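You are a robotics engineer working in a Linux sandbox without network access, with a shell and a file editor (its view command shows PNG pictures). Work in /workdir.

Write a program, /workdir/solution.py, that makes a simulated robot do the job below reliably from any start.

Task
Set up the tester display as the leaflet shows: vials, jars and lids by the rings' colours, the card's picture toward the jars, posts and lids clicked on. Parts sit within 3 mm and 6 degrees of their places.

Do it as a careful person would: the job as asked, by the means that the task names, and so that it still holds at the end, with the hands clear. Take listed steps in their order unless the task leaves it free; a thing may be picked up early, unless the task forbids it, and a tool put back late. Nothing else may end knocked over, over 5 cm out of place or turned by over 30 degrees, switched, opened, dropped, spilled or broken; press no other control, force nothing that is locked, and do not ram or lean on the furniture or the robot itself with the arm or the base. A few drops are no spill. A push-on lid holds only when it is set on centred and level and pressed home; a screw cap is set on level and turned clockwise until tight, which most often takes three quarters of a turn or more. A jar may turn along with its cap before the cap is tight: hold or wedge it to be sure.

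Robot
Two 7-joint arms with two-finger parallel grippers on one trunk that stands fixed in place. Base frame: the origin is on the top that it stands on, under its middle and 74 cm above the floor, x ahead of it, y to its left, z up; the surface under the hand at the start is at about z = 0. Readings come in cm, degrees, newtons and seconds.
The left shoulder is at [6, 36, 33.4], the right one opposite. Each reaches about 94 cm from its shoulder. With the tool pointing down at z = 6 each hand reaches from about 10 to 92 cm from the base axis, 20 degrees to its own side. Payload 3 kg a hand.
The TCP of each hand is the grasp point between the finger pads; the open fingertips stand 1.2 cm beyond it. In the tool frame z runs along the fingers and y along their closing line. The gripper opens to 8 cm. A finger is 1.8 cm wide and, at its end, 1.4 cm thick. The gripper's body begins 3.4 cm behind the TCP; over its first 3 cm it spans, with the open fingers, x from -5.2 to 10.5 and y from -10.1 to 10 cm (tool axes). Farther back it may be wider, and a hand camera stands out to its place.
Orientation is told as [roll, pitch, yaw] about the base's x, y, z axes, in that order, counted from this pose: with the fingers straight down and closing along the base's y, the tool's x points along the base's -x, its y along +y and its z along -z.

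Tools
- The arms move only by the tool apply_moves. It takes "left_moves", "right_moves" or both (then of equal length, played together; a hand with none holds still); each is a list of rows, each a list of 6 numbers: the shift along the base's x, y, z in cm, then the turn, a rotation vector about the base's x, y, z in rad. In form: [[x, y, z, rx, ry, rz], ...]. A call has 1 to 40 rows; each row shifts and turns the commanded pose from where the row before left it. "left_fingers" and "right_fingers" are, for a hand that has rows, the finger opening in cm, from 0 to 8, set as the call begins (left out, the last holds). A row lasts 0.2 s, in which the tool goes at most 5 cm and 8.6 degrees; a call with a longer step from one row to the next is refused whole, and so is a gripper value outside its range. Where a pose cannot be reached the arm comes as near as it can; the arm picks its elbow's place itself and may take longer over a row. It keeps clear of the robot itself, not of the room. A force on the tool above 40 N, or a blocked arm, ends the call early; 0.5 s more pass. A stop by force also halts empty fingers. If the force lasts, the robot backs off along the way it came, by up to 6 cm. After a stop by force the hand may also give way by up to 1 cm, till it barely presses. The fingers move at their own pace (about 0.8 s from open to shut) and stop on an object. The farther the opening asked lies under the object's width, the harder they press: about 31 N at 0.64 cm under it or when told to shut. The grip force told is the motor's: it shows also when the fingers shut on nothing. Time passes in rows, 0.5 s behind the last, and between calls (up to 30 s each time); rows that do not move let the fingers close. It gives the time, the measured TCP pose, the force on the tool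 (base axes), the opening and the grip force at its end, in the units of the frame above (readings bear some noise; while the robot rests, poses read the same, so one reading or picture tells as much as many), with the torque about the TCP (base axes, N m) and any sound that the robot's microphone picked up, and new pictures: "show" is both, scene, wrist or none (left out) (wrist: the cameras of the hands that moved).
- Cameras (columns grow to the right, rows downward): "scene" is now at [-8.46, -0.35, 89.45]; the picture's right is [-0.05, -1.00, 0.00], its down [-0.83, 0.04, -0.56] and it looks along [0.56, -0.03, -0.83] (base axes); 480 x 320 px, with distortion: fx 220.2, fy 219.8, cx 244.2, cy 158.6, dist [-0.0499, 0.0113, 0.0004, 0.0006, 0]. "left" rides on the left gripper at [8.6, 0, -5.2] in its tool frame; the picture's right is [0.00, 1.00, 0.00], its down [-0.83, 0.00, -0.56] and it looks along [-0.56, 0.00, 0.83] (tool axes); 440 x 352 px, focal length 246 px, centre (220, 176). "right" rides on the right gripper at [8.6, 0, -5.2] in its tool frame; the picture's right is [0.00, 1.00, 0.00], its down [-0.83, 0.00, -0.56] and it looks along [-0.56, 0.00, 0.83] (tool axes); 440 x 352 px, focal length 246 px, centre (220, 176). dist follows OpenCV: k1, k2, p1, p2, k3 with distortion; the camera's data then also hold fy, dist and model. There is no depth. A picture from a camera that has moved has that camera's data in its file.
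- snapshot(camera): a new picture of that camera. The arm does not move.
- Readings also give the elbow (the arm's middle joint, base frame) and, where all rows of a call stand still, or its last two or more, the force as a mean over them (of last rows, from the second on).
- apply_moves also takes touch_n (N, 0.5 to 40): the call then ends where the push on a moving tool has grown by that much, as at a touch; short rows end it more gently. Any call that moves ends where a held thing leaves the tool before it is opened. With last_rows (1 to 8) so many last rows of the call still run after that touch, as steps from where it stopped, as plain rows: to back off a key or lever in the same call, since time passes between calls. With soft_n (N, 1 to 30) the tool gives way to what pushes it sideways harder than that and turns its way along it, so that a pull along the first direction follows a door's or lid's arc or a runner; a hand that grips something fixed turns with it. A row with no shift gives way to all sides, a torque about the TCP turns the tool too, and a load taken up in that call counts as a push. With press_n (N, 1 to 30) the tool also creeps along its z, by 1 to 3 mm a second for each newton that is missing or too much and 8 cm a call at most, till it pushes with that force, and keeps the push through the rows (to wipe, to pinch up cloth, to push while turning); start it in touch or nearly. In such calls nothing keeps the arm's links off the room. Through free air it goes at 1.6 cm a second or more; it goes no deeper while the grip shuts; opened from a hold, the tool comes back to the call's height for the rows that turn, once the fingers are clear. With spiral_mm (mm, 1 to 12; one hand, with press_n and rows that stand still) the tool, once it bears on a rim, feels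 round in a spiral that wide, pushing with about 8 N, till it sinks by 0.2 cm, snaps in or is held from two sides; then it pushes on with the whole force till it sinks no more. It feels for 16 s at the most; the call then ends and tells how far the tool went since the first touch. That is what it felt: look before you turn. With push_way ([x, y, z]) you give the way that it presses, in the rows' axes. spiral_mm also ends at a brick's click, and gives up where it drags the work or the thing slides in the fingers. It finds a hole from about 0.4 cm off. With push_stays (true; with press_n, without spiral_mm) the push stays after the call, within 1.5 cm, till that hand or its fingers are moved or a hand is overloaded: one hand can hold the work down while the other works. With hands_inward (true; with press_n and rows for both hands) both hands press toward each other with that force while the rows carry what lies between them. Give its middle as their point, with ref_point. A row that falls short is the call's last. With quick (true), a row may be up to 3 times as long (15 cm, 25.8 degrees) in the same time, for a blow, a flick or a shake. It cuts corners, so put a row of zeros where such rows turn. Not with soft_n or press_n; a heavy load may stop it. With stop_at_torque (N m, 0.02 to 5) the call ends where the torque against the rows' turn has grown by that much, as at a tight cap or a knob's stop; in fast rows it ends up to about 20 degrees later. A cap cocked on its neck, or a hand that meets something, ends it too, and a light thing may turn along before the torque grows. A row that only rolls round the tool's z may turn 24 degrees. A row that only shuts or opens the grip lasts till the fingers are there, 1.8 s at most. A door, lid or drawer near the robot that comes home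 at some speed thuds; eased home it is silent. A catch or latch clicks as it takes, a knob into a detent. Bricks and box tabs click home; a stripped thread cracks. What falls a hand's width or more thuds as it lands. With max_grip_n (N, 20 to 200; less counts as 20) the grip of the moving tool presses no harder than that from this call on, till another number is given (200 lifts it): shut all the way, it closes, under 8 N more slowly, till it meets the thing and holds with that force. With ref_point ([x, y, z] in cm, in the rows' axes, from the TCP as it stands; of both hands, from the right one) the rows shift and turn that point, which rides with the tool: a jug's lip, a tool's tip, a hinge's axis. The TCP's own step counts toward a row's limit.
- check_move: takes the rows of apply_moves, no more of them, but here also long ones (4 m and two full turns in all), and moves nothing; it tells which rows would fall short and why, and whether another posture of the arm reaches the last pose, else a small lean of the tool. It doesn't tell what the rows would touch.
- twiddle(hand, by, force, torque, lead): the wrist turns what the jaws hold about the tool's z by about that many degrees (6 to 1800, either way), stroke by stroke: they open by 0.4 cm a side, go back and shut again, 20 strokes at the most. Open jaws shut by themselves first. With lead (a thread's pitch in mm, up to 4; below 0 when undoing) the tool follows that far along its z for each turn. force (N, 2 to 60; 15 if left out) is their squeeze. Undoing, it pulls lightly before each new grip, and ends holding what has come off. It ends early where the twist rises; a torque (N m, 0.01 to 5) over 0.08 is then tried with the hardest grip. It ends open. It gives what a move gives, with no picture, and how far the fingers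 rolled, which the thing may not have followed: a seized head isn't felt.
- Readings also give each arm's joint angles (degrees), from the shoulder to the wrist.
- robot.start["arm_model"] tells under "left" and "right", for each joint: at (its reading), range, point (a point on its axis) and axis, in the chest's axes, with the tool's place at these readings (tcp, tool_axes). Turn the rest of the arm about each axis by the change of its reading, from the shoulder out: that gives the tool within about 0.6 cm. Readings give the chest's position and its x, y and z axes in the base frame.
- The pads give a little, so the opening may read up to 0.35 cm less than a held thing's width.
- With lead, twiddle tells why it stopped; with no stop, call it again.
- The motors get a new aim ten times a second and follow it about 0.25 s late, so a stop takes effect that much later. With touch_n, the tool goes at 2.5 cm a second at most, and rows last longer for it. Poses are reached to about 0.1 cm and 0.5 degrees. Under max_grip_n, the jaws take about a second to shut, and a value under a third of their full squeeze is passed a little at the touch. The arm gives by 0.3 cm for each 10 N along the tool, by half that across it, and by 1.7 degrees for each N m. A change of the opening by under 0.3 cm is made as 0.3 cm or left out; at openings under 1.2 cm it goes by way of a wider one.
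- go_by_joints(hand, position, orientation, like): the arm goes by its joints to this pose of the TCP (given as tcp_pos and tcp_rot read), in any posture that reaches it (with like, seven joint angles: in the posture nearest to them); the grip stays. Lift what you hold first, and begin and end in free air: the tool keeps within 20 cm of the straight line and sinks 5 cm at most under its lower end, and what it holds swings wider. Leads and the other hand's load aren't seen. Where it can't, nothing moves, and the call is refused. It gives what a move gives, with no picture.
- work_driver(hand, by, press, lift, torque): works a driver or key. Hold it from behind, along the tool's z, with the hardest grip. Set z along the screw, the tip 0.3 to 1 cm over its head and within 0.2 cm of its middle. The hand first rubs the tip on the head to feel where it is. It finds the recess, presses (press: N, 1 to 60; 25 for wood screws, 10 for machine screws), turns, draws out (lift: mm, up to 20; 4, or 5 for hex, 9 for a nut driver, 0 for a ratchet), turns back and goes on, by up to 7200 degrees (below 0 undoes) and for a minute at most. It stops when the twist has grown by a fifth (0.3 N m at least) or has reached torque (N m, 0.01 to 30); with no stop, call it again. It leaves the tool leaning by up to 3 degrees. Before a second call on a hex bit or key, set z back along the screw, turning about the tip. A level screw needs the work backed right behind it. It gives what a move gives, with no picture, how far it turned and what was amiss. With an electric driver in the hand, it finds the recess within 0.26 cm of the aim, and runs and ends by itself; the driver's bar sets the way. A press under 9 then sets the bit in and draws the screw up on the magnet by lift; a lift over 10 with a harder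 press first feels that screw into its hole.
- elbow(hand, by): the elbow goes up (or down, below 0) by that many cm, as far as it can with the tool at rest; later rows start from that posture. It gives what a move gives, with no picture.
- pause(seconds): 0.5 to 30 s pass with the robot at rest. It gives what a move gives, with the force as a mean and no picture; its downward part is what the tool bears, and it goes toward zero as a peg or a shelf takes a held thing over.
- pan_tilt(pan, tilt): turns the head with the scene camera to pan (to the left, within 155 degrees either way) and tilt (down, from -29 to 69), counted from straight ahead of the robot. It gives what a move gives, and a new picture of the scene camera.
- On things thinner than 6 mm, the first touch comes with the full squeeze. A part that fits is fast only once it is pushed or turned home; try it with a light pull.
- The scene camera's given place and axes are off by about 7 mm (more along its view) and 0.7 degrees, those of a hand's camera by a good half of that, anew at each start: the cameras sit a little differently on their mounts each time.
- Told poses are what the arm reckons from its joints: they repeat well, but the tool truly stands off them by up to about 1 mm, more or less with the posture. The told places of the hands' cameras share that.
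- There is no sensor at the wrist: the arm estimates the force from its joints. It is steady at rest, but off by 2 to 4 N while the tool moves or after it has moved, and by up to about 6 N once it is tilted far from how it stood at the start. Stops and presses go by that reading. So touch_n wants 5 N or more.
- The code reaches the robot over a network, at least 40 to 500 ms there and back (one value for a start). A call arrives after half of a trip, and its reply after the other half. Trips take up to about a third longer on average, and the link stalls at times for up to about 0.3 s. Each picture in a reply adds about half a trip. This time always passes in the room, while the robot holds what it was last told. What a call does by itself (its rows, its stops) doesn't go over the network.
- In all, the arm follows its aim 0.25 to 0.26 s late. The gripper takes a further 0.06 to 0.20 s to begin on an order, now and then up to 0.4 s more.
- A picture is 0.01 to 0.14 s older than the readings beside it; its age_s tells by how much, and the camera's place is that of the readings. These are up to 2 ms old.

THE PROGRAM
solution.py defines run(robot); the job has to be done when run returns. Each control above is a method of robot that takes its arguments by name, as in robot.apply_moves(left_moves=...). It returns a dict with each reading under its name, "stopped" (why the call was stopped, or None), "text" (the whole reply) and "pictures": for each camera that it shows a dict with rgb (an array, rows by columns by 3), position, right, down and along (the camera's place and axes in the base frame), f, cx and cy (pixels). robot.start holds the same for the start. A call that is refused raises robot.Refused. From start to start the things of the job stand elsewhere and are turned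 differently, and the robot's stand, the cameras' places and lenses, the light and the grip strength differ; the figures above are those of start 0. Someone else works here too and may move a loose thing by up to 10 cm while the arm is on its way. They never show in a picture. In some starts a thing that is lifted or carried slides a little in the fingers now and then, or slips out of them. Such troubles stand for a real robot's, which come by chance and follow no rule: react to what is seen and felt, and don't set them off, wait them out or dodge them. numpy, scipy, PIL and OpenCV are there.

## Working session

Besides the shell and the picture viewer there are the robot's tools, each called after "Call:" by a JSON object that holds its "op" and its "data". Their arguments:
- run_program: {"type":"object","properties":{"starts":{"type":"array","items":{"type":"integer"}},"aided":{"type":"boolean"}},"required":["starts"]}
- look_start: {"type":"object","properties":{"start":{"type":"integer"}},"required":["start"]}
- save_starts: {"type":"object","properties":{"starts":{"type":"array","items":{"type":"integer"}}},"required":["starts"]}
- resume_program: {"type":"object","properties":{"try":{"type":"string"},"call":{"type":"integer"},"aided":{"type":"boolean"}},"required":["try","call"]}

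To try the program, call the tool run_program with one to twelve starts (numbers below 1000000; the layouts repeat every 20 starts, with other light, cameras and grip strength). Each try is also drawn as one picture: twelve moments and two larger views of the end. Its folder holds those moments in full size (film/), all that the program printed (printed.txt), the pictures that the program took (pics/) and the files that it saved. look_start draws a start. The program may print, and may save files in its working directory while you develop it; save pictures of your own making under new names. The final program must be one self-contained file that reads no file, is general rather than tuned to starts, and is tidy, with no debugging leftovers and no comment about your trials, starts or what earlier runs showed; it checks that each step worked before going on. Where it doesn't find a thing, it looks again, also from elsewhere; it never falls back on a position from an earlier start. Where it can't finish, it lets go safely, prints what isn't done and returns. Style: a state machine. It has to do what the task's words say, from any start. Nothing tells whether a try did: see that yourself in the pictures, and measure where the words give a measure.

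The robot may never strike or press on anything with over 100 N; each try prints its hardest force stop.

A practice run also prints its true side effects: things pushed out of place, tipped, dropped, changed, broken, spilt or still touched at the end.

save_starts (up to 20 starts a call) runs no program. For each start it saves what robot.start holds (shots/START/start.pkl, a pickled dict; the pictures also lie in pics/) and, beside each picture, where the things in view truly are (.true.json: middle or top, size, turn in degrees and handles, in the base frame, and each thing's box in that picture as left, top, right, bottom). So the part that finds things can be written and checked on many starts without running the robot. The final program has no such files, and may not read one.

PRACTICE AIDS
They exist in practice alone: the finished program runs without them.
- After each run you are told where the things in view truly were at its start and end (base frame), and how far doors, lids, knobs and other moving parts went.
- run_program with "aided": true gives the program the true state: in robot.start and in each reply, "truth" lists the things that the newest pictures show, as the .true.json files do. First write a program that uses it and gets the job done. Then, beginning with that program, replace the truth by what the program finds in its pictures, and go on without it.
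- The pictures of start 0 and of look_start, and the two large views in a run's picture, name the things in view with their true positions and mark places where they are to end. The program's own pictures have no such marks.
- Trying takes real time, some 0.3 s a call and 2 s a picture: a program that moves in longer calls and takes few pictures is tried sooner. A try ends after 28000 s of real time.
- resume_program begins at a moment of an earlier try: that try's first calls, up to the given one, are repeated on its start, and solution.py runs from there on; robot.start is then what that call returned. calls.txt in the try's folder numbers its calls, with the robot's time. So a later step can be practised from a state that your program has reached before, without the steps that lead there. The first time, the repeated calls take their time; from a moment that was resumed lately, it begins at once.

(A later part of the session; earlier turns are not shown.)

```bash
cd /workdir/dev; cat p5_world.py
```

```text
# ------------------------------------------------------------------------------------ world

WORK_RADIUS = 55.0                  # the parts lie within this distance of the plinth
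LOOSE = covariance_of((0.8, 0.8, 0.4, 3, 3, 8))
IN_HOLDER = covariance_of((0.8, 0.8, 0.06, 0.3, 0.3, 6))
STANDING = covariance_of((0.5, 0.5, 0.08, 0.2, 0.2, 2))
SEATED = covariance_of((0.15, 0.15, 0.04, 0.3, 0.3, 1))
CERTAIN, SURE, LIKELY = 0.8, 0.6, 0.45      # scores that end a search, that make a find, and that bear out a guess


@dataclass(eq=False)
class Thing:
    kind: str
    shape: Shape
    colour: str = None
    base: "Thing" = None            # what it is to be set on
    seat: np.ndarray = None         # its place there, in the base's frame
    pose: np.ndarray = None
    doubt: np.ndarray = None        # the pose's covariance, in the thing's own axes
    score: float = 0.0              # of the match that found it; 0 while it is missing
    placed: bool = False
    clicked: bool = False
    dropped: bool = False
    tries: int = 0
    shunned: tuple = ()             # tool poses at which a step with it went wrong

    def __str__(self):
        return f"{self.colour} {self.kind}" if self.colour else self.kind

    @property
    def middle(self):
        return apply(self.pose, self.shape.middle)

    @property
    def looseness(self):
        """How far from a guess, and from its way of resting, the thing may be found."""
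        return {"plinth": STANDING, "card": IN_HOLDER}.get(self.kind, LOOSE)

    def seat_pose(self):
        """Its place on its base, turned as nearly as may be to how it is now."""
        return self.shape.nearest_alike(self.base.pose @ self.seat, self.pose)

    def is_seated(self, pose):
        """Whether the thing sits in its place when it is at that pose. A click has proved the last millimetres."""
        twist = twist_between(self.shape.nearest_alike(self.base.pose @ self.seat, pose), pose)
        errors = np.linalg.norm(twist[:2]) / 0.3, abs(twist[2]) / 0.3, np.degrees(np.linalg.norm(twist[3:])) / 5
        return max(errors) < (4 if self.clicked else 1)

    def believe(self, pose, covariance):
        frame = np.kron(np.eye(2), pose[:3, :3])
        self.pose, self.doubt = pose, frame.T @ covariance @ frame

    def observe(self, match):
        """Blends a match into the estimate, or starts afresh from it where the two disagree."""
        pose, covariance = match.pose, match.covariance
        if self.score:
            frame = np.kron(np.eye(2), self.pose[:3, :3])
            known = frame @ self.doubt @ frame.T
            twist, weight = twist_between(self.pose, pose), np.linalg.inv(known + covariance)
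            if twist @ weight @ twist < 25:
                pose, covariance = nudged(self.pose, known @ weight @ twist), known - known @ weight @ known
        self.believe(pose, covariance)
        self.score = max(self.score, match.score)

    def resting_pose(self):
        """The estimate without a tilt that is too small to be real; a round thing that lies has -x up."""
        pose, axis = self.pose, self.pose[:3, 2]
        if np.linalg.norm(axis[:2]) * self.shape.radius < 0.15:
            pose = pose_of(axes=turn("z", yaw_of(pose)) @ turn("x", 180 * (axis[2] < 0)))
        elif tilt_of(pose) >= 45 and not self.shape.symmetry:
            pose = pose_of(axes=turn("z", np.degrees(np.arctan2(axis[1], axis[0]))) @ turn("y", tilt_of(pose)))
        return pose_of(self.middle - pose[:3, :3] @ self.shape.middle, pose[:3, :3])


def rests_of(thing):
    """The ways in which a thing may rest on the table or a board, the usual one first."""
    tilts = [0]
    if thing.kind == "vial" or (thing.kind in ("post", "jar", "lid") and thing.tries):
        tilts += [90]
    if thing.dropped:
        tilts += [180, 25, 155, 65, 115] if thing.kind == "lid" else [25, 65]
    axes = [turn(axis, tilt) for tilt in tilts for axis in ("yx" if tilt and thing.shape.symmetry else "y")]
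    return [pose_of((0, 0, BOARD_TOP / 2 - (thing.shape.skin @ each[2]).min()), each) for each in axes]


def shows_picture(view, pose):
    """Whether the card's picture is on its side of -y; None if the view is too flat to tell."""
    eye = apply(inverse(pose), view.eye)
    x, z = np.meshgrid(np.linspace(-8.5, 8.5, 18), np.linspace(3.2, 7.6, 6))
    points = np.column_stack([x.ravel(), np.full(x.size, 0.2 * np.sign(eye[1])), z.ravel()])
    pixels = view.project(apply(pose, points))
    clear = view.inside(pixels) & (view.meets(apply(pose, points), view.blockers)[0] > 0)
    if abs(unit(eye - points.mean(axis=0))[1]) < 0.25 or clear.mean() < 0.5:
        return None
    return bool((view.channels_at(pixels[clear])[:, CHANNELS.index("teal")].mean() > 0.2) == (eye[1] < 0))


def slot_at_foot(view, pose, before):
    """Whether a lying post is the other way round: by its dark slot, or else by its pose before."""
    toward = unit(apply(inverse(pose), view.eye) - (0, 0, 4))
    y, z = np.meshgrid(np.linspace(-0.5, 0.5, 11), (6.7, 7.1, 7.5, 1.3, 0.9, 0.5))
    side = apply(pose, np.stack([0 * y + 1.3 * np.sign(toward[0]), y, z], axis=-1))
    top, foot = view.channels_at(view.project(side))[..., CHANNELS.index("light")].min(axis=1).reshape(2, 3).mean(axis=1)
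    if abs(toward[0]) > 0.35 and abs(top - foot) > 0.2:
        return foot < top
    return before is not None and pose[:3, 2] @ before[:3, 2] < 0


class World:
    """What is known to be on the table."""

    def __init__(self, fixtures):
        self.plinth = Thing("plinth", plinth_shape(COLOURS))
        self.parts, self.fixtures = [], list(fixtures)
        self.footing = [(0.0, 0.0)]         # points that are known to be on the table

    def list_parts(self, ring_colours):
        """The parts and their places, in the leaflet's order."""
        plinth = self.plinth
        riser = Thing("riser", riser_shape(), None, plinth, upright(0, RISER_ROW, PLINTH_TOP))
        columns = list(zip(ring_colours, COLUMNS))
        jars = [Thing("jar", jar_shape(colour), colour, plinth, upright(x, RING_ROW, PLINTH_TOP)) for colour, x in columns]
        self.parts = [
            *(Thing("post", post_shape(), None, plinth, upright(x, POST_ROW, PLINTH_TOP)) for x in both_ways(POST_SPAN)),
            riser,
            Thing("card", card_shape(), None, plinth, upright(0, POST_ROW, PLINTH_TOP + SLOT_FLOOR)),
            *(Thing("vial", vial_shape(colour), colour, riser, upright(x, 0, RISER_TOP)) for colour, x in columns),
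            *jars,
            *(Thing("lid", lid_shape(jar.colour), jar.colour, jar, upright(0, 0, JAR_SHOULDER)) for jar in jars)]

    def bodies(self, *but):
        """Everything to keep off, a missing part included where it was last seen."""
        things = [thing for thing in (self.plinth, *self.parts) if thing.pose is not None and thing not in but]
        return [(thing.shape, thing.pose) for thing in things] + self.fixtures

    def carry_along(self, base, pose):
        """Gives a thing a new pose, and moves what is set on it likewise."""
        for part in self.parts:
            if part.placed and part.base is base:
                self.carry_along(part, pose @ inverse(base.pose) @ part.pose)
        base.pose = pose

    def match(self, view, thing, doubt=None, quick=False):
        pose = upright(*thing.pose[:2, 3], 0, yaw_of(thing.pose)) if thing is self.plinth else thing.pose
        doubt = thing.looseness if doubt is None else doubt
        return (fit if quick else best_fit)(view, thing.shape, pose, doubt, self.bodies(thing))

    def find(self, view, thing, middle, radius):
        """The best match for a thing in a region, unless a surer find stands there already."""
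        best, others = Match(np.eye(4)), self.bodies(thing)
        for poses in self.guesses(view, thing, middle, radius):
            for pose in poses:
                match = fit(view, thing.shape, pose, thing.looseness, others, reaches=(7, 4, 3, 2, 1.5))
                leans, lowest = 15 < tilt_of(match.pose) % 90 < 75, apply(match.pose, thing.shape.skin)[:, 2].min()
                if thing.dropped and (leans or lowest > 2.0):
                    match.painted *= 0.85       # it is less likely to lean, or to lie on top of something
                if (match.score > max(best.score, SURE) and self.has_room(thing, match)
                        and (thing.kind != "lid" or stands_out(view, thing.shape, match.pose, others, thing.colour))):
                    best = match
            if best.score > CERTAIN:
                break
        if thing.kind == "post" and tilt_of(best.pose) > 45 and slot_at_foot(view, best.pose, thing.pose):
            best.pose = best.pose @ pose_of(2 * thing.shape.middle, turn("y", 180))
        return best

    def guesses(self, view, thing, middle, radius):
        """Poses to try, for one way of resting after another. Only a dropped part can lie on the display."""
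        known = [] if thing.pose is None else [thing.pose, thing.seat_pose()] if thing.dropped else [thing.pose]
        if thing.kind in RIMS:
            places = search_rims(view, RIMS[thing.kind], BOARD_TOP + 2 * thing.shape.half[2], middle, radius)
            flips = range(0, thing.shape.symmetry, 180)
            yield known + [upright(x, y, BOARD_TOP, yaw + flip) for x, y, yaw in places for flip in flips]
        elif thing is self.plinth:
            poses = search(view, thing.shape.core, np.eye(4), middle, radius)
            yield [pose @ upright(0, 0, 0, flip) for pose in poses for flip in (0, 180)]
        else:
            for rest in rests_of(thing):
                poses = search(view, thing.shape, rest, middle, radius, thing.colour)
                yield known + [self.on_top(view, thing, pose) if thing.dropped else pose for pose in poses]
                known = []

    def on_top(self, view, thing, pose):
        """A pose moved toward the eye until it rests on the display and not within it."""
        toward = view.eye - apply(pose, thing.shape.middle)
        while pose[2, 3] < view.eye[2] / 2 and self.sinks_in(thing, pose, 0.1):
            pose = shifted(pose, 0.25 * toward / toward[2])
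        return pose

    def sinks_in(self, thing, pose, depth):
        display = [other for other in (self.plinth, *self.parts) if other is self.plinth or other.placed]
        return any(gap_between(thing.shape, pose, other.shape.core if thing.dropped else other.shape, other.pose, 0.0) < -depth
                   for other in display if other is not thing)

    def rivals(self, thing, pose):
        """The loose parts that are thought to stand where a thing is seen."""
        return [other for other in self.parts if other is not thing and other.score and not other.placed
                and (gap_between(thing.shape, pose, other.shape, other.pose, 0.0) < -0.35
                     or np.linalg.norm(apply(pose, thing.shape.middle) - other.middle) < 1.5)]

    def has_room(self, thing, match):
        return ((thing is self.plinth or not self.sinks_in(thing, match.pose, 0.35))
                and all(rival.score < match.score - 0.1 for rival in self.rivals(thing, match.pose)))

    def adopt(self, thing, match):
        """Takes a find as the thing's new pose; whatever was thought to stand there is missing."""
        for rival in self.rivals(thing, match.pose):
            rival.score = 0.0
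        if thing.pose is not None:
            match.pose = thing.shape.nearest_alike(match.pose, thing.pose)
        thing.score = 0.0
        thing.observe(match)

    def discover(self, view, thing, middle, radius, to_beat=0.0):
        match = self.find(view, thing, middle, radius)
        if match.score > to_beat:
            self.adopt(thing, match)
        return match.score > to_beat

    def follow(self, view, thing, careful=False):
        """Brings a loose thing's pose up to date. False if the view should show it and does not."""
        edge_on = thing.kind == "card" and shows_picture(view, thing.pose) is None
        match = self.match(view, thing, SEATED if edge_on else None, quick=not careful)
        if match.in_view < 0.4 or (edge_on and match.quality > LIKELY):
            return True
        if match.quality < (CERTAIN if careful else LIKELY):
            found = self.find(view, thing, thing.middle, 12.0)
            if found.score > match.score + 0.1:
                self.adopt(thing, found)
                return True
        if match.quality > LIKELY:
            thing.observe(match)
        return match.quality > LIKELY

    def update(self, view, but=None):
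        """Follows the loose parts near the camera."""
        for part in self.parts:
            if (part.score and not part.placed and part is not but and np.linalg.norm(part.middle - view.eye) < 48
                    and view.inside(view.project(part.middle))):
                self.follow(view, part)

    def scan(self, view, middle, radius):
        """Searches a region for the missing parts, the large ones first, and for better matches of the others."""
        for _ in range(2):
            wanted = sorted((part for part in self.parts if part.score < 0.88 and not part.placed),
                            key=lambda part: part.colour is not None)
            if not [part for part in wanted if self.discover(view, part, middle, radius, part.score + 0.05)]:
                break

    def places_to_search(self, scene):
        """Spots that together cover the work area, first those that show the most wood and colour."""
        points = grid(self.plinth.middle, WORK_RADIUS, 1.5, 1.5)
        points = points[scene.inside(scene.project(points))]
        seen = scene.channels_at(scene.project(points))
        weights = 0.03 + seen[:, CHANNELS.index("wood")] + 10 * seen[:, CHANNELS.index("coloured")]
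        spots = grid(self.plinth.middle, WORK_RADIUS - 15, 4.0, 1.5)
        cover = ramp(np.linalg.norm(spots[:, None] - points, axis=2), 26, 8)
        for _ in range(10):
            best = (cover @ weights).argmax()
            weights = weights * (1 - cover[best]) ** 2
            yield spots[best]


def bare_spots(view, footing, middle, radius, size):
    """Points on the table or a board around which the view shows nothing but even ground."""
    spots, table = [], cv2.convexHull(np.array(footing, np.float32))
    for spot in grid(middle, radius, 2.5, BOARD_TOP / 2):
        points = grid(spot, size, 0.7, spot[2])
        if (cv2.pointPolygonTest(table, spot[:2].tolist(), False) > 0 and view.inside(view.project(points)).all()
                and (view.meets(points, view.blockers)[0] > 0).all()):
            seen = view.channels_at(view.project(points), blur=1)
            wood, light = seen[:, CHANNELS.index("wood")], seen[:, CHANNELS.index("light")]
            if np.ptp(wood) < 0.6 and np.ptp(light) < 0.7 and seen[:, CHANNELS.index("coloured")].max() < 0.5:
                spots.append(spot * [1, 1, 2 * (wood.mean() > 0.5)])
    return spots


def clutter_in(scene, middle):
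    """The yellow cloth that lies beside the work, as columns to keep off."""
    points = grid(middle, WORK_RADIUS + 10, 1.0, 4.0)
    points = points[scene.inside(scene.project(points))]
    column, row = np.rint(scene.project(points)).astype(int).T
    cells, counts = np.unique(np.round(points[scene.yellow[row, column] > 0.5, :2] / 5), axis=0, return_counts=True)
    return [(Shape([Tube("cloth", 3.0, (0, 7.0))]), upright(*(5 * cell), 0)) for cell in cells[counts > 10]]


def best_match(view, shape, middle, radius):
    """The best match for a large thing that stands on the table."""
    doubt = covariance_of((2, 2, 0.5, 0.7, 0.7, 6))
    matches = [fit(view, shape, pose, doubt, reaches=(9, 6, 4, 3, 2, 1.5))
               for pose in search(view, shape, np.eye(4), middle, radius)]
    return max(matches, key=lambda match: match.score, default=Match(np.eye(4)))


def read_rings(sightings):
    """The turn (0 or 180) that puts the plinth's rings on its side of -y, and their colours along x."""
    angle = np.linspace(0, 2 * np.pi, 24, endpoint=False)
    circle = np.column_stack([2.13 * np.cos(angle), 2.13 * np.sin(angle), np.full(len(angle), 2.0)])
    rings = np.array([circle + [x, RING_ROW, 0] for x in COLUMNS])
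    readings = []
    for flip in (0, 180):
        shown = 0
        for view, pose in sightings:
            points = apply(pose @ upright(0, 0, 0, flip), rings)
            shown = shown + view.channels_at(view.project(points))[..., :len(COLOURS)].mean(axis=1) / len(sightings)
        order = linear_sum_assignment(-shown)
        readings.append((shown[order].mean(), flip, [COLOURS[index] for index in order[1]]))
    strength, flip, colours = max(readings)
    if strength < 0.15:
        raise Trouble("the rings' colours cannot be made out")
    return flip, colours


def calibrate(views, shape, guesses):
    """How a hand's camera really sits on its mount, and the pose of the thing that all views show."""
    doubt = covariance_of((1, 1, 1, 1.5, 1.5, 3))
    seen = [(view, max((fit(view, shape, pose, doubt, reaches=(9, 5, 3, 2, 1.5, 1.5)) for pose in guesses),
                       key=lambda match: match.quality)) for view in views]
    seen = [(view, match, np.linalg.cholesky(np.linalg.inv(match.covariance)).T)
            for view, match in seen if match.quality > CERTAIN]
    if len(seen) < 3:
        raise Trouble("too few views show the plinth well")
    start = upright(*seen[0][1].pose[:2, 3], 0, yaw_of(seen[0][1].pose))
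    spreads = np.array([0.6, 0.6, 0.6, *np.radians([0.7] * 3), 9, 9, 0.04, *np.radians([0.1, 0.1, 30])])

    def misses(values):
        mount, pose = nudged(np.eye(4), values[:6]), nudged(start, values[6:])
        return np.array([twist_between(match.pose, view.pose @ inverse(view.told @ mount) @ pose) for view, match, _ in seen])

    def residuals(values):
        return np.concatenate([*(weight @ miss for (_, _, weight), miss in zip(seen, misses(values))), values / spreads])

    values = least_squares(residuals, np.zeros(12), x_scale=spreads, loss="soft_l1", f_scale=2.0).x
    if np.linalg.norm(misses(values)[:, :3], axis=1).max() > 0.3:
        raise Trouble("the views of the plinth disagree")
    return nudged(np.eye(4), values[:6]), nudged(start, values[6:])
```

```bash
cd /workdir/dev; cat p4_arm.py; cat tail.py; cat lib.py
```

```text
# ------------------------------------------------------------------------------------- arms

FLYING_HEIGHT = 34.0                # above everything on the table
PARTS_HEIGHT = 19.0                 # above the parts and the display
STILL = np.zeros((1, 6))


class Trouble(Exception):
    """A step did not work out."""


def heading_of(tool):
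    return float(np.degrees(np.arctan2(-tool[0, 1], tool[1, 1])))


def backed_off(tool, distance):
    return shifted(tool, -distance * tool[:3, 2])


class Arm:
    """One arm: its kinematics, its latest readings and its plain moves."""

    def __init__(self, robot, name):
        self.robot, self.name = robot, name
        model = robot.start["arm_model"][name]
        chest = pose_of(robot.start["chest position"], np.array(robot.start["chest axes"]).T)
        self.zero, self.limits = np.array(model["at"]), np.array(model["range"])
        self.axes, self.points = unit(model["axis"]) @ chest[:3, :3].T, apply(chest, model["point"])
        self.tool = chest @ pose_of(model["tcp"], Rotation.from_matrix(np.array(model["tool_axes"]).T).as_matrix())
        self.shoulder = self.points[1]
        self.gains, self.mount = np.ones(3), np.eye(4)
        self.other = None
        self.held = self.hold = None        # the thing in the fingers, and its pose in the tool's frame
        self.parked = self.heard_click = False
        self.read(robot.start)
        self.aim = self.pose                # the commanded pose, which the tool follows within a dead band

    def read(self, reply):
        def reading(key):
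            return np.array(reply[f"{self.name}_{key}"], float)

        self.pose = pose_of(reading("tcp_pos"), turn("xyz", reading("tcp_rot")) @ TOOL_DOWN)
        self.joints, self.gap = reading("joint angles"), float(reading("finger_gap"))
        self.heard_click |= any(sound in str(reply.get("heard")) for sound in ("snap", "click"))
        if self.held:
            self.held.pose = self.pose @ self.hold
        return reply

    def forward(self, joints):
        """The tool's pose at these joint angles, and each joint's axis and a point on it."""
        moved, axes, points = np.eye(4), [], []
        for axis, point, angle in zip(self.axes, self.points, np.radians(joints - self.zero)):
            axes.append(moved[:3, :3] @ axis)
            points.append(apply(moved, point))
            spin = cv2.Rodrigues(axis * angle)[0]
            moved = moved @ pose_of(point - spin @ point, spin)
        return moved @ self.tool, np.array(axes), np.array(points)

    def bearing_of(self, tool):
        wrist = apply(tool, (0, 0, -20)) - self.shoulder
        return float(np.degrees(np.arctan2(wrist[1], wrist[0])))

    def solve(self, goal):
        """The joint angles that reach a tool pose with the elbow up, or None."""
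        joints = np.array([self.bearing_of(goal) * self.axes[0, 2], 15, 0, 115, 0, 55, 0])
        joints[6] = (heading_of(goal) - heading_of(self.forward(joints)[0])) * np.sign(self.axes[6, 2])
        moving = [0, 1, 3, 4, 5, 6]
        for _ in range(20):
            tool, axes, points = self.forward(joints)
            error = twist_between(tool, goal) * [1, 1, 1, 30, 30, 30]
            if np.abs(error).max() < 0.1:
                joints[6] = wrap(joints[6] - self.limits[6].mean()) + self.limits[6].mean()
                return joints if self.leeway(joints) > 0 else None
            jacobian = np.hstack([np.cross(axes, tool[:3, 3] - points), 30 * axes])[moving].T
            step = np.linalg.solve(jacobian.T @ jacobian + np.eye(6), jacobian.T @ error)
            joints[moving] += np.degrees(step) / max(1.0, np.abs(step).max() / 0.5)
        return None

    def leeway(self, joints):
        """By how many degrees a posture stays off the joints' limits, the stretched arm and the overturned wrist."""
        return min((joints - self.limits[:, 0]).min() - 3, (self.limits[:, 1] - joints).min() - 3,
                   joints[3] - 35, 122 - abs(joints[4]))

    def swing(self, start, goal):
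        """The change of heading from the tool's present pose to a goal that keeps the wrist in range."""
        change, joints = wrap(heading_of(goal) - heading_of(start)), self.solve(goal)
        if joints is None:
            return change
        likely = self.bearing_of(goal) - self.bearing_of(start) + (joints[6] - self.joints[6]) * np.sign(self.axes[6, 2])
        return likely + wrap(change - likely)

    def line(self, start, goal, step=4.0, angle=8.0):
        """Tool poses from `start` to `goal`, at most `step` cm and `angle` degrees apart."""
        swing = self.swing(start, goal)
        rest = twist_between(start, pose_of(goal[:3, 3], turn("z", -swing) @ goal[:3, :3]))
        count = int(max(np.linalg.norm(rest[:3]) / step, (abs(swing) + np.degrees(np.linalg.norm(rest[3:]))) / angle)) + 1
        return [nudged(nudged(start, share * rest), [0, 0, 0, 0, 0, share * np.radians(swing)])
                for share in np.linspace(0, 1, count + 1)]

    def play(self, rows, fingers=None, **options):
        if fingers is not None:
            options[f"{self.name}_fingers"] = float(np.clip(fingers, 0, 8))
        self.parked = False
        for first in range(0, len(rows), 40):
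            batch = np.array(rows[first:first + 40])
            reply = self.read(self.robot.apply_moves(**{f"{self.name}_moves": batch.tolist()}, **options))
            for row in batch:
                self.aim = nudged(self.aim, row)
            if reply["stopped"] or "press_n" in options or self.miss(self.aim) > 0.5:
                self.aim = self.pose
                break
        return reply

    def steer(self, goal, step=4.0, **options):
        poses = self.line(self.aim, goal, step)
        return self.play([twist_between(*pair) for pair in zip(poses, poses[1:])], **options)

    def miss(self, goal):
        twist = twist_between(self.pose, goal)
        return np.linalg.norm(twist[:3]) + 10 * np.linalg.norm(twist[3:])

    def glide(self, goal, step=4.0, **options):
        """Goes straight to a pose through free air."""
        for _ in range(2):
            reply = self.steer(goal, step, **options)
            if reply["stopped"]:
                raise Trouble(f"the {self.name} hand was stopped: {reply['stopped']}")
            if self.miss(goal) < 0.5:
                return
        raise Trouble(f"the {self.name} hand does not reach its goal")

    def rise(self, height, step=4.0):
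        """Goes up to a height, straight for as long as it is among the parts."""
        if self.pose[2, 3] < height - 0.5:
            goal = self.within_reach(self.aim, height)
            if self.pose[2, 3] < PARTS_HEIGHT < height and self.miss(raised(goal, self.pose[2, 3])) > 1.0:
                self.glide(self.within_reach(self.aim, PARTS_HEIGHT), step)
            self.glide(goal, step)

    def within_reach(self, tool, height):
        """The tool pose at another height, drawn off the other shoulder and into the arm's range if need be."""
        away = (tool[:3, 3] - self.shoulder * [1, -1, 1]) * [1, 1, 0]
        tool = shifted(raised(tool, height), (height > PARTS_HEIGHT) * max(0.0, 28 - np.linalg.norm(away)) * unit(away))
        outward = (tool[:3, 3] - self.shoulder) * [1, 1, 0]
        poses = [shifted(tool, share * (55 * unit(outward) - outward)) for share in np.linspace(0, 0.6, 7)]
        return next((pose for pose in poses if self.solve(pose) is not None), tool)

    def go_by_joints(self, goal, joints):
        orientation = Rotation.from_matrix(goal[:3, :3] @ TOOL_DOWN).as_euler("xyz", degrees=True)
        self.read(self.robot.go_by_joints(hand=self.name, position=goal[:3, 3].tolist(),
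                                          orientation=orientation.tolist(), like=joints.tolist()))
        self.aim, self.parked = goal if self.miss(goal) < 0.5 else self.pose, False

    def fly(self, goal):
        """Takes the empty hand over everything to above a goal, and the elbow up; a refused swing goes in two."""
        self.rise(FLYING_HEIGHT)
        for spin in np.radians([0, 15, -15]):       # the wrist's range ends a little differently up there
            above = self.within_reach(nudged(goal, [0, 0, 0, 0, 0, spin]), max(FLYING_HEIGHT, goal[2, 3]))
            joints = self.solve(above)
            if joints is not None:
                break
        else:
            raise Trouble(f"the {self.name} hand has no posture for its goal")
        try:
            self.go_by_joints(above, joints)
        except self.robot.Refused:
            halfway = (self.joints + joints) / 2
            self.go_by_joints(self.within_reach(self.forward(halfway)[0], FLYING_HEIGHT + 4), halfway)
            self.glide(above)

    def park(self):
        """Swings the arm out to its own side."""
        if not self.parked:
            bearing = 35 * np.sign(self.shoulder[1])
            place = self.shoulder * [1, 1, 0] + turn("z", bearing) @ [44, 0, 42]
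            self.fly(pose_of(place, tool_axes(bearing)))
            self.parked = True

    def set_fingers(self, opening):
        self.play(STILL, fingers=opening)

    def touch_down(self, goal, newtons=7.0, step=0.25):
        """Goes toward a pose until it touches something; tells whether it did."""
        return bool(self.steer(goal, step, touch_n=newtons)["stopped"])

    def lower(self, goal):
        """Goes down to a pose through air that should be free, ready to stop at a touch."""
        self.glide(goal, step=0.5, touch_n=15)

    def press(self, newtons, seconds, **options):
        """Keeps up a downward push of that strength."""
        self.play(STILL.repeat(round(5 * seconds), axis=0), press_n=newtons, push_way=[0, 0, -1], **options)

    def picture(self):
        return self.robot.snapshot(camera=self.name)["pictures"][self.name]

    def view(self, picture=None):
        view = View(picture or self.picture(), self.gains, self.mount)
        view.blockers = [(fingers_shape(self.gap), self.pose)]
        return view


# ---- development instrumentation (not part of the final program)
import pickle as _pickle, time as _time, os as _os, traceback as _tb, sys as _sys
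np.set_printoptions(precision=2, suppress=True, linewidth=220)
_LOG = open('log.txt', 'w'); _T0 = _time.time(); _REC = []; _PIC = [0]; _CALL = [0]; _SIMT = [0.0]
def _log(*a):
    print(f'[{_CALL[0]:3d} {_SIMT[0]:5.0f}s r{_time.time()-_T0:4.0f}]', *a, file=_LOG, flush=True)
def _ps(p):
    return f'({p[0,3]:.2f},{p[1,3]:.2f},{p[2,3]:.2f}) y{yaw_of(p):.1f} t{tilt_of(p):.1f}'
class _Proxy:
    def __init__(s, r): s._r = r; s.start = r.start; s.Refused = r.Refused
    def __getattr__(s, name):
        f = getattr(s._r, name)
        def call(**k):
            rep = f(**k); _CALL[0] += 1
            if rep.get('t') is not None: _SIMT[0] = rep['t']
            h = k.get('hand') or ('left' if 'left_moves' in k else 'right' if 'right_moves' in k else None)
            if h:
                o = {a: b for a, b in k.items() if 'moves' not in a and a not in ('hand', 'position', 'orientation', 'like')}
                n = len(k.get(h + '_moves', []))
                _log('   ', name[:5], h[0], n, o or '', rep[h+'_tcp_pos'], rep[h+'_tcp_rot'], 'F', rep[h+'_wrist_force'], 'g', rep[h+'_finger_gap'], 'J', [round(a) for a in rep[h+'_joint angles']], 'ez', rep[h+'_elbow'][2],
                     'STOP ' + str(rep['stopped']) if rep['stopped'] else '', 'HEARD ' + str(rep['heard']) if rep.get('heard') else '')
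                if 'out of reach' in rep['text'] or 'spiral_mm' in k: _log('      TEXT', rep['text'][-400:].replace('\n', ' | '))
            for c, p in (rep.get('pictures') or {}).items():
                _PIC[0] += 1; p['n'] = _PIC[0]; _log('    pic', _PIC[0], c)
            return rep
        return call
_view_init = View.__init__
def _vi(self, picture, gains, mount=None):
    _view_init(self, picture, gains, mount); self.n = picture.get('n'); self.gains = gains; self.mount = mount
View.__init__ = _vi
def _wrap(cls, name, after):
    f = getattr(cls, name)
    def g(self, *a, **k):
        r = f(self, *a, **k); after(self, r, *a, **k); return r
    g.__name__ = name; setattr(cls, name, g)
_JOB = [None]
def _rec(kind, view, thing, m):
    j = _JOB[0]
    _REC.append(dict(kind=kind, n=view.n, cam=j.arm.name if j.arm else None, gains=view.gains, mount=view.mount, thing=str(thing), pose=m.pose, q=m.quality, v=m.in_view, tool=j.arm.pose if j.arm else None, gap=j.arm.gap if j.arm else None, state=j.state_name,
                     target=thing is j.part, others=[(str(t), t.pose) for t in (j.world.plinth, *j.world.parts) if t.score and t is not thing]))
def _am(self, m, view, thing, *a, **k):
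    _rec('match', view, thing, m)
    if thing is _JOB[0].part or thing.placed or thing is self.plinth or (m.in_view >= .4 and m.quality < .55):
        _log('  match', view.n, thing, f'q{m.quality:.2f} v{m.in_view:.2f}', _ps(m.pose), 'd', twist_between(thing.pose, m.pose)[:3])
_wrap(World, 'match', _am)
def _af(self, m, view, thing, *a, **k):
    _rec('find', view, thing, m); _log('  find', view.n, thing, f'q{m.quality:.2f} v{m.in_view:.2f}', _ps(m.pose) if m.score else '')
_wrap(World, 'find', _af)
def _ao(self, r, m):
    j = _JOB[0]
    if j.arm and j.arm.held is self:
        f = np.kron(np.eye(2), j.arm.pose[:3, :3].T); sc = np.array([1, 1, 1, 57.3, 57.3, 57.3]); p0 = j.arm.pose @ j.arm.hold
        _log('  held', self, f'q{m.quality:.2f} v{m.in_view:.2f}', 'meas', f @ twist_between(p0, m.pose) * sc, 'sd', np.sqrt(np.diag(f @ m.covariance @ f.T)) * sc, 'used', f @ twist_between(p0, self.pose) * sc)
        class V: n = _PIC[0]; gains = j.arm.gains; mount = j.arm.mount
        _rec('held', V, self, m)
_wrap(Thing, 'observe', _ao)
_play = Arm.play
def _pl(self, rows, fingers=None, **o):
    aim = self.aim
    for row in rows: aim = nudged(aim, np.array(row))
    rep = _play(self, rows, fingers, **o)
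    if not rep['stopped'] and 'press_n' not in o: _ERR.append((_CALL[0], self.name, _JOB[0].state_name, twist_between(aim, self.pose)))
    return rep
Arm.play = _pl; _ERR = []
_calibrate = calibrate
def calibrate(views, shape, guesses):
    mount, pose = _calibrate(views, shape, guesses)
    ms = [fit(v, shape, v.pose @ inverse(v.told @ mount) @ pose, covariance_of((1, 1, 1, 1.5, 1.5, 3))) for v in views]
    _log('  calib', mount[:3, 3], np.degrees(Rotation.from_matrix(mount[:3, :3]).as_rotvec()), _ps(pose), [round(float(m.quality), 2) for m in ms], views[0].gains)
    for v, m in zip(views, ms): _log('     res', twist_between(m.pose, v.pose @ inverse(v.told @ mount) @ pose) * [1, 1, 1, 57.3, 57.3, 57.3])
    return mount, pose
_plan_transfer = plan_transfer
def plan_transfer(world, arms, thing, *a, **k):
    t = _time.time(); p = _plan_transfer(world, arms, thing, *a, **k)
    _log('  plan', thing, _ps(thing.pose), p and (p.arm.name, tuple(vars(p.grip).values()), round(heading_of(p.pick)), round(heading_of(p.place)), round(p.cost, 2)), f'{_time.time()-t:.1f}s')
    return p
_plan_detour = plan_detour
def plan_detour(world, arms, thing, spots):
    t = _time.time(); p = _plan_detour(world, arms, thing, spots)
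    _log('  detour', thing, len(spots), 'spots', p is not None and _ps(p), f'{_time.time()-t:.1f}s'); return p
_STATES = [n for n in 'survey_table calibrate_cameras find_parts choose_part size_up approach grasp carry align insert press release verify recover put_back inspect_display finish set_aside find_stopover draw_back hand_over centre_card'.split() if hasattr(Job, n)]
class _Stop(BaseException): pass
def _state(name):
    f = getattr(Job, name)
    def g(self):
        self.state_name = name
        extra = f'h{self.part.pose[2,3]-self.part.seat_pose()[2,3]:.2f} off {(self.part.pose[:2,3]-self.part.seat_pose()[:2,3])}' if name in ('press', 'release', 'verify') or (name == 'recover' and self.arm and self.arm.held) else ''
        _log('==', name, self.part, extra)
        if name in ('choose_part', 'recover', 'carry', 'find_parts'):
            r = self.robot; self.robot = None
            for a in self.arms: a.robot = None
            _save(self, name)
            self.robot = r
            for a in self.arms: a.robot = r
        if _STOP(self, name): raise _Stop()
        try: return f(self)
        except Trouble as e:
            _log('!! TROUBLE', name, self.part, e); raise
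    g.__name__ = name; setattr(Job, name, g)
class _P(_pickle.Pickler):
    def persistent_id(self, o):
        if isinstance(o, type) and o.__name__ in globals() and globals()[o.__name__] is o: return o.__name__
        if isinstance(o, dict) and o and isinstance(next(iter(o.values())), Outline): return 'dict'
class _U(_pickle.Unpickler):
    def persistent_load(self, k): return {} if k == 'dict' else globals()[k]
def _save(job, name):
    if name != 'carry':
        with open(f'state_{_CALL[0]:04d}.pkl', 'wb') as f: _P(f).dump((job, name, _CALL[0], _PIC[0]))
for _n in _STATES: _state(_n)
_DROPS = {}; _RNG = np.random.default_rng()
_cross = Job.cross_over
def _ct(self, goal):
    first = self.state_name == 'carry' and not getattr(self.part, 'forced', False)
    if first: self.part.forced = True
    if first and self.part.kind in _DROPS and _RNG.random() < _DROPS[self.part.kind][2]:
        arm = self.arm
        height = plan_route(arm, goal, self.world.bodies(arm.held))
        path = arm.line(arm.aim, raised(arm.aim, height), 3.0) + arm.line(raised(arm.aim, height), raised(goal, height), 3.0)[1:]
        rows = [twist_between(*p) for p in zip(path, path[1:])]
        k = min(len(rows) - 1, int(_RNG.integers(*_DROPS[self.part.kind][:2])))
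        if k: arm.play(rows[:k])
        arm.play(rows[k:k + 3], fingers=arm.gap + 1.0); arm.set_fingers(0)
        _log('FORCED DROP', self.part, k, len(rows))
        raise Trouble('practice drop')
    return _cross(self, goal)
Job.cross_over = _ct
_STOP = lambda job, name: False
_RESUME = None
def run(robot):
    r = _Proxy(robot)
    try:
        if _RESUME:
            path = _RESUME if isinstance(_RESUME, str) else _RESUME[min(_RESUME, key=lambda t: abs(t - robot.start['t']))]
            job, name, _CALL[0], _ = _U(open(path, 'rb')).load(); job.robot = r
            for a in job.arms: a.robot = r
            job.arms[1].other, job.arms[0].other = job.arms
            for t in job.world.parts:
                mk = globals()[t.kind + '_shape']; t.shape = mk(t.colour) if t.colour else mk()
            job.world.plinth.shape = plinth_shape([p.colour for p in job.world.parts if p.kind == 'jar'])
            job.world.fixtures[:3] = [(s, p) for s, (_, p) in zip((SHOULDER, SHOULDER, NECK), job.world.fixtures)]
            job.survey_table = getattr(job, name)
        else:
            job = Job(r)
        _JOB[0] = job; job.run()
    except _Stop: print('stopped early')
    except Exception: _tb.print_exc(file=_LOG); _tb.print_exc(file=_sys.stdout)
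    finally:
        j = _JOB[0]
        if j and j.world:
            for t in (j.world.plinth, *j.world.parts): _log('END', t, t.placed, round(t.score, 2), t.pose is not None and (t.middle, _ps(t.pose)))
        _pickle.dump(_REC, open('rec.pkl', 'wb')); _pickle.dump(_ERR, open('err.pkl', 'wb')); _LOG.flush()
        print(f'calls {_CALL[0]} pics {_PIC[0]} sim {_SIMT[0]:.0f}s real {_time.time()-_T0:.0f}s')
import warnings, glob, json, pickle, time, os
import numpy as np, cv2
_src=''.join(open(f).read() for f in sorted(glob.glob('/workdir/dev/p[0-9]_*.py')))
if not os.path.exists('/workdir/tmp/sol.py') or open('/workdir/tmp/sol.py').read()!=_src:
    open(f'/workdir/tmp/sol{os.getpid()}','w').write(_src); os.replace(f'/workdir/tmp/sol{os.getpid()}','/workdir/tmp/sol.py')
import sys; sys.path.insert(0,'/workdir/tmp'); sys.path.insert(0,'/workdir/dev')
from sol import *
from mont import mont
np.set_printoptions(precision=2,suppress=True,linewidth=200)
def load(png):
    p=json.load(open(png[:-4]+'.json')); p['rgb']=cv2.imread(png)[:,:,::-1].copy(); return p
def draw(view,items,sc=2,crop=None,text=None):
    im=cv2.resize((np.sqrt(view.linear)*255).astype(np.uint8)[:,:,::-1],None,fx=sc,fy=sc,interpolation=cv2.INTER_CUBIC); U=[]
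    for s,pose in items:
        px=np.linalg.norm(apply(pose,s.middle)-view.eye)/view.focal
        o=outline_of(s,pose,view.eye,max(1.5,7/sc)*px,0.02)
        uv=(view.project(apply(pose,o.points))+.5)*sc-.5; U.append(uv)
        for u in np.clip(uv,-9999,9999): cv2.circle(im,tuple(int(round(a)) for a in u),1 if sc>1.5 else 0,(0,255,0),-1)
    if crop:
        U=np.vstack(U); m=(U.min(0)+U.max(0))/2
        im=cv2.getRectSubPix(im,crop,(float(np.clip(m[0],0,im.shape[1]-1)),float(np.clip(m[1],0,im.shape[0]-1))))
    if text: cv2.putText(im,text,(4,16),0,0.5,(0,0,255),1)
    return im
def truth(s):
    return json.load(open(f'/workdir/shots/{s%20}/pics/000_scene.true.json'))['things']
def draw_fit(view,shape,pose,sc=4,crop=(600,400),blockers=(),text=None):
    im=cv2.resize((np.sqrt(view.linear)*255).astype(np.uint8)[:,:,::-1],None,fx=sc,fy=sc,interpolation=cv2.INTER_CUBIC)
    pixel=max(np.linalg.norm(apply(pose,shape.middle)-view.eye),8.0)/view.focal
    o=visible_outline(view,shape,pose,view.may_hide(shape,pose,blockers))[0]
    uv=(view.project(apply(pose,shape.skin))+.5)*sc-.5
    if len(o.points):
        off,w,n=find_edges(view,o,pose,1.5)
        uv=(view.project(apply(pose,o.points))+.5)*sc-.5
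        g=np.minimum(2*w,1)*ramp(np.abs(off),1.3,0.6)
        for u,k,st in zip(np.clip(uv,-9999,9999),g,np.linalg.norm(o.step,axis=1)): cv2.circle(im,tuple(int(round(a)) for a in u),2 if st>.7 and sc>2.5 else 1,(0,int(255*k),int(255*(1-k))),-1)
    if crop:
        m=(uv.min(0)+uv.max(0))/2
        im=cv2.getRectSubPix(im,crop,(float(np.clip(m[0],0,im.shape[1]-1)),float(np.clip(m[1],0,im.shape[0]-1))))
    if text: cv2.putText(im,text,(4,16),0,0.5,(0,0,255),1)
    return im

class Run:
    def __init__(s,name):
        s.dir=glob.glob(f'/workdir/runs/{name}*')[0] if not name.startswith('/') else name
        s.rec=pickle.load(open(s.dir+'/rec.pkl','rb'))
        s.pics=[f for f in sorted(glob.glob(s.dir+'/pics/*.png'),key=lambda f:int(f.split('/')[-1].split('_')[0])) if not f.split('/')[-1].startswith('000_')]
        s.first=min(r['n'] for r in s.rec) if s.rec else 1
        s.off=0
    def view(s,r):
        v=View(load(s.pics[r['n']-1-s.off]),r['gains'],r['mount'])
        if r['tool'] is not None: v.blockers=[(fingers_shape(r['gap']),r['tool'])]
        return v
    def get(s,n,thing=None,kind=None): return [r for r in s.rec if r['n']==n and (thing is None or r['thing']==thing) and (kind is None or r['kind']==kind)]
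    def show(s,n,thing,sc=4,crop=(560,460),kind=None,i=-1):
        r=s.get(n,thing,kind)[i]
        return draw_fit(s.view(r),shape_of(thing),r['pose'],sc,crop,others(r),f"{n} {thing} q{r['q']:.2f}")
_sh={}
def shape_of(name):
    if name not in _sh:
        w=name.split()
        _sh[name]=plinth_shape(COLOURS) if name=='plinth' else globals()[w[-1]+'_shape'](*w[:-1])
    return _sh[name]
def others(r): return [(shape_of(n),p) for n,p in r['others']]
def ps(p): return f'({p[0,3]:.2f},{p[1,3]:.2f},{p[2,3]:.2f}) y{yaw_of(p):.1f} t{tilt_of(p):.1f}'
def plinth_of(R):
    r=[r for r in R.rec if r['thing']=='plinth'][0]
    return plinth_shape(read_rings([(R.view(r),r['pose'])])[1])
def overlay(view,items,sc,centre,size,text=''):
    """items: (shape,pose,blockers)"""
    im=cv2.resize((np.sqrt(view.linear)*255).astype(np.uint8)[:,:,::-1],None,fx=sc,fy=sc,interpolation=cv2.INTER_CUBIC)
    for shape,pose,B in items:
        o=visible_outline(view,shape,pose,view.may_hide(shape,pose,B))[0]
        if not len(o.points): continue
        off,w,n=find_edges(view,o,pose,1.5)
        uv=(view.project(apply(pose,o.points))+.5)*sc-.5
        g=np.minimum(2*w,1)*ramp(np.abs(off),1.3,0.6)
        for u,k in zip(np.clip(uv,-9999,9999),g): cv2.circle(im,tuple(int(round(a)) for a in u),1,(0,int(255*k),int(255*(1-k))),-1)
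    im=cv2.getRectSubPix(im,size,(float(centre[0]*sc),float(centre[1]*sc)))
    cv2.putText(im,text,(4,16),0,0.5,(0,0,255),1); return im

def state_of(path):
    import sol
    class U(pickle.Unpickler):
        def persistent_load(self,k): return {} if k=='dict' else getattr(sol,k)
    job,name,call,pic=U(open(glob.glob('/workdir/runs/'+path)[0] if not path.startswith('/') else path,'rb')).load()
    return job
```

```bash
cd /workdir/runs/038_start53; grep -n "teal jar" log.txt | grep -v "  plan" | head -70
```

```text
66:[ 43    94s r 127]   find 11 teal jar q0.97 v1.00 (66.73,16.79,0.32) y5.0 t1.7
1011:[497  1112s r1884] == approach teal jar 
1013:[497  1112s r1891] == find_stopover teal jar 
1019:[502  1131s r1907]   match 107 teal jar q0.97 v1.00 (66.76,16.77,0.05) y0.5 t0.7 d [0.06 0.16 0.03]
1043:[502  1131s r1958]   detour teal jar 50 spots (52.49,-13.42,0.00) y4.4 t0.0 47.9s
1044:[502  1131s r1958] == approach teal jar 
1050:[506  1165s r1984]   match 108 teal jar q0.97 v1.00 (66.79,16.68,-0.04) y7.2 t0.1 d [ 0.09  0.07 -0.06]
1054:[508  1168s r1991]   match 109 teal jar q0.81 v1.00 (66.76,16.71,0.05) y5.1 t0.5 d [0.05 0.1  0.05]
1055:[508  1168s r1991] == grasp teal jar 
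1059:[511  1175s r1997] == set_aside teal jar 
1066:[517  1197s r2025] == choose_part teal jar 
1068:[517  1197s r2029] == approach teal jar 
1075:[522  1214s r2050]   match 110 teal jar q0.94 v1.00 (52.38,-13.57,-0.03) y4.0 t0.2 d [-0.1  -0.15 -0.03]
1079:[524  1218s r2057]   match 111 teal jar q0.93 v1.00 (52.35,-13.53,-0.05) y3.6 t0.7 d [-0.03  0.04 -0.03]
1080:[524  1218s r2057] == grasp teal jar 
1084:[527  1224s r2064] == carry teal jar 
1088:[530  1230s r2071] FORCED DROP teal jar 5 7
1089:[530  1230s r2071] !! TROUBLE carry teal jar practice drop
1090:[530  1230s r2071] == recover teal jar h7.70 off [ 0.02 -0.08]
1094:[533  1236s r2075] == choose_part teal jar 
1095:[533  1236s r2076] == find_parts teal jar 
1099:[536  1240s r2089]   find 112 teal jar q0.00 v0.00 
1106:[542  1254s r2107]   find 114 teal jar q0.69 v1.00 (54.98,-17.53,2.22) y-77.0 t95.5
1107:[542  1254s r2112]   find 114 teal jar q0.73 v1.00 (54.93,-17.46,2.04) y-142.5 t98.9
1108:[542  1254s r2112] == choose_part teal jar 
1110:[542  1254s r2113] == approach teal jar 
1112:[542  1254s r2114] == find_stopover teal jar 
1118:[547  1268s r2127]   match 115 teal jar q0.46 v1.00 (54.77,-17.35,2.17) y-163.2 t93.7 d [-0.21  0.18 -0.04]
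1119:[547  1268s r2128]   find 115 teal jar q0.78 v1.00 (54.88,-14.61,1.91) y84.1 t90.7
1588:[547  1268s r2259]   detour teal jar 80 spots (47.68,-26.60,2.50) y-67.9 t90.0 129.7s
1589:[547  1268s r2259] == approach teal jar 
1595:[551  1304s r2285]   match 116 teal jar q0.62 v1.00 (55.10,-14.44,2.21) y-16.4 t91.8 d [0.22 0.17 0.3 ]
1596:[551  1304s r2286]   find 116 teal jar q0.64 v1.00 (54.37,-14.34,2.32) y92.5 t93.4
1600:[553  1308s r2290]   match 117 teal jar q0.54 v1.00 (55.17,-14.87,1.92) y-22.7 t97.6 d [ 0.13 -0.41 -0.24]
1601:[553  1308s r2293]   find 117 teal jar q0.00 v0.00 
1606:[556  1314s r2300]   match 118 teal jar q0.50 v1.00 (55.38,-14.96,1.95) y-23.9 t99.1 d [ 0.21 -0.09  0.03]
1607:[556  1314s r2304]   find 118 teal jar q0.00 v0.00 
1608:[556  1314s r2304] == grasp teal jar 
1613:[560  1324s r2312] == set_aside teal jar 
1620:[566  1340s r2329] == choose_part teal jar 
1622:[566  1340s r2331] == approach teal jar 
1629:[571  1356s r2347]   match 119 teal jar q0.34 v1.00 (47.48,-26.41,2.45) y-66.0 t90.3 d [-0.21  0.2  -0.05]
1630:[571  1356s r2349]   find 119 teal jar q0.00 v0.00 
1631:[571  1356s r2349] !! TROUBLE approach teal jar it is not where it was
1632:[571  1356s r2349] == recover teal jar 
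1635:[573  1361s r2353] == choose_part teal jar 
1636:[573  1361s r2353] == find_parts teal jar 
1640:[576  1365s r2359]   find 120 teal jar q0.74 v1.00 (48.45,-25.06,2.09) y-2.0 t96.8
1641:[576  1365s r2362]   find 120 teal jar q0.74 v1.00 (48.45,-25.06,2.09) y-2.0 t96.8
1642:[576  1365s r2362] == choose_part teal jar 
1644:[576  1365s r2363] == approach teal jar 
1646:[576  1365s r2364] == find_stopover teal jar 
1651:[580  1376s r2373]   match 121 teal jar q0.53 v1.00 (48.43,-25.70,2.13) y-23.3 t98.8 d [-0.02 -0.64  0.04]
1652:[580  1376s r2376]   find 121 teal jar q0.74 v1.00 (46.15,-24.41,2.10) y119.1 t95.0
2129:[580  1376s r2428]   detour teal jar 91 spots (49.15,-38.75,2.50) y88.2 t90.0 50.0s
2130:[580  1376s r2428] == approach teal jar 
2136:[584  1411s r2453]   match 122 teal jar q0.60 v1.00 (46.54,-24.11,2.39) y43.6 t97.9 d [0.39 0.3  0.29]
2137:[584  1411s r2455]   find 122 teal jar q0.00 v0.00 
2141:[586  1415s r2459]   match 123 teal jar q0.52 v1.00 (46.62,-24.27,2.71) y49.1 t105.2 d [ 0.23 -0.16  0.18]
2142:[586  1415s r2462]   find 123 teal jar q0.00 v0.00 
2147:[589  1420s r2467]   match 124 teal jar q0.47 v1.00 (46.60,-24.39,2.85) y63.9 t111.3 d [-0.02 -0.12  0.14]
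2148:[589  1420s r2469]   find 124 teal jar q0.00 v0.00 
2149:[589  1420s r2469] == grasp teal jar 
2154:[593  1430s r2478] == set_aside teal jar 
2161:[599  1446s r2496] == choose_part teal jar 
2163:[599  1446s r2499] == approach teal jar 
2169:[603  1455s r2510]   match 125 teal jar q0.38 v1.00 (49.03,-38.34,2.49) y-89.2 t90.9 d [-0.12  0.42 -0.01]
2170:[603  1455s r2511]   find 125 teal jar q0.00 v0.00 
2171:[603  1455s r2511] !! TROUBLE approach teal jar it is not where it was
2172:[603  1455s r2511] == recover teal jar 
```

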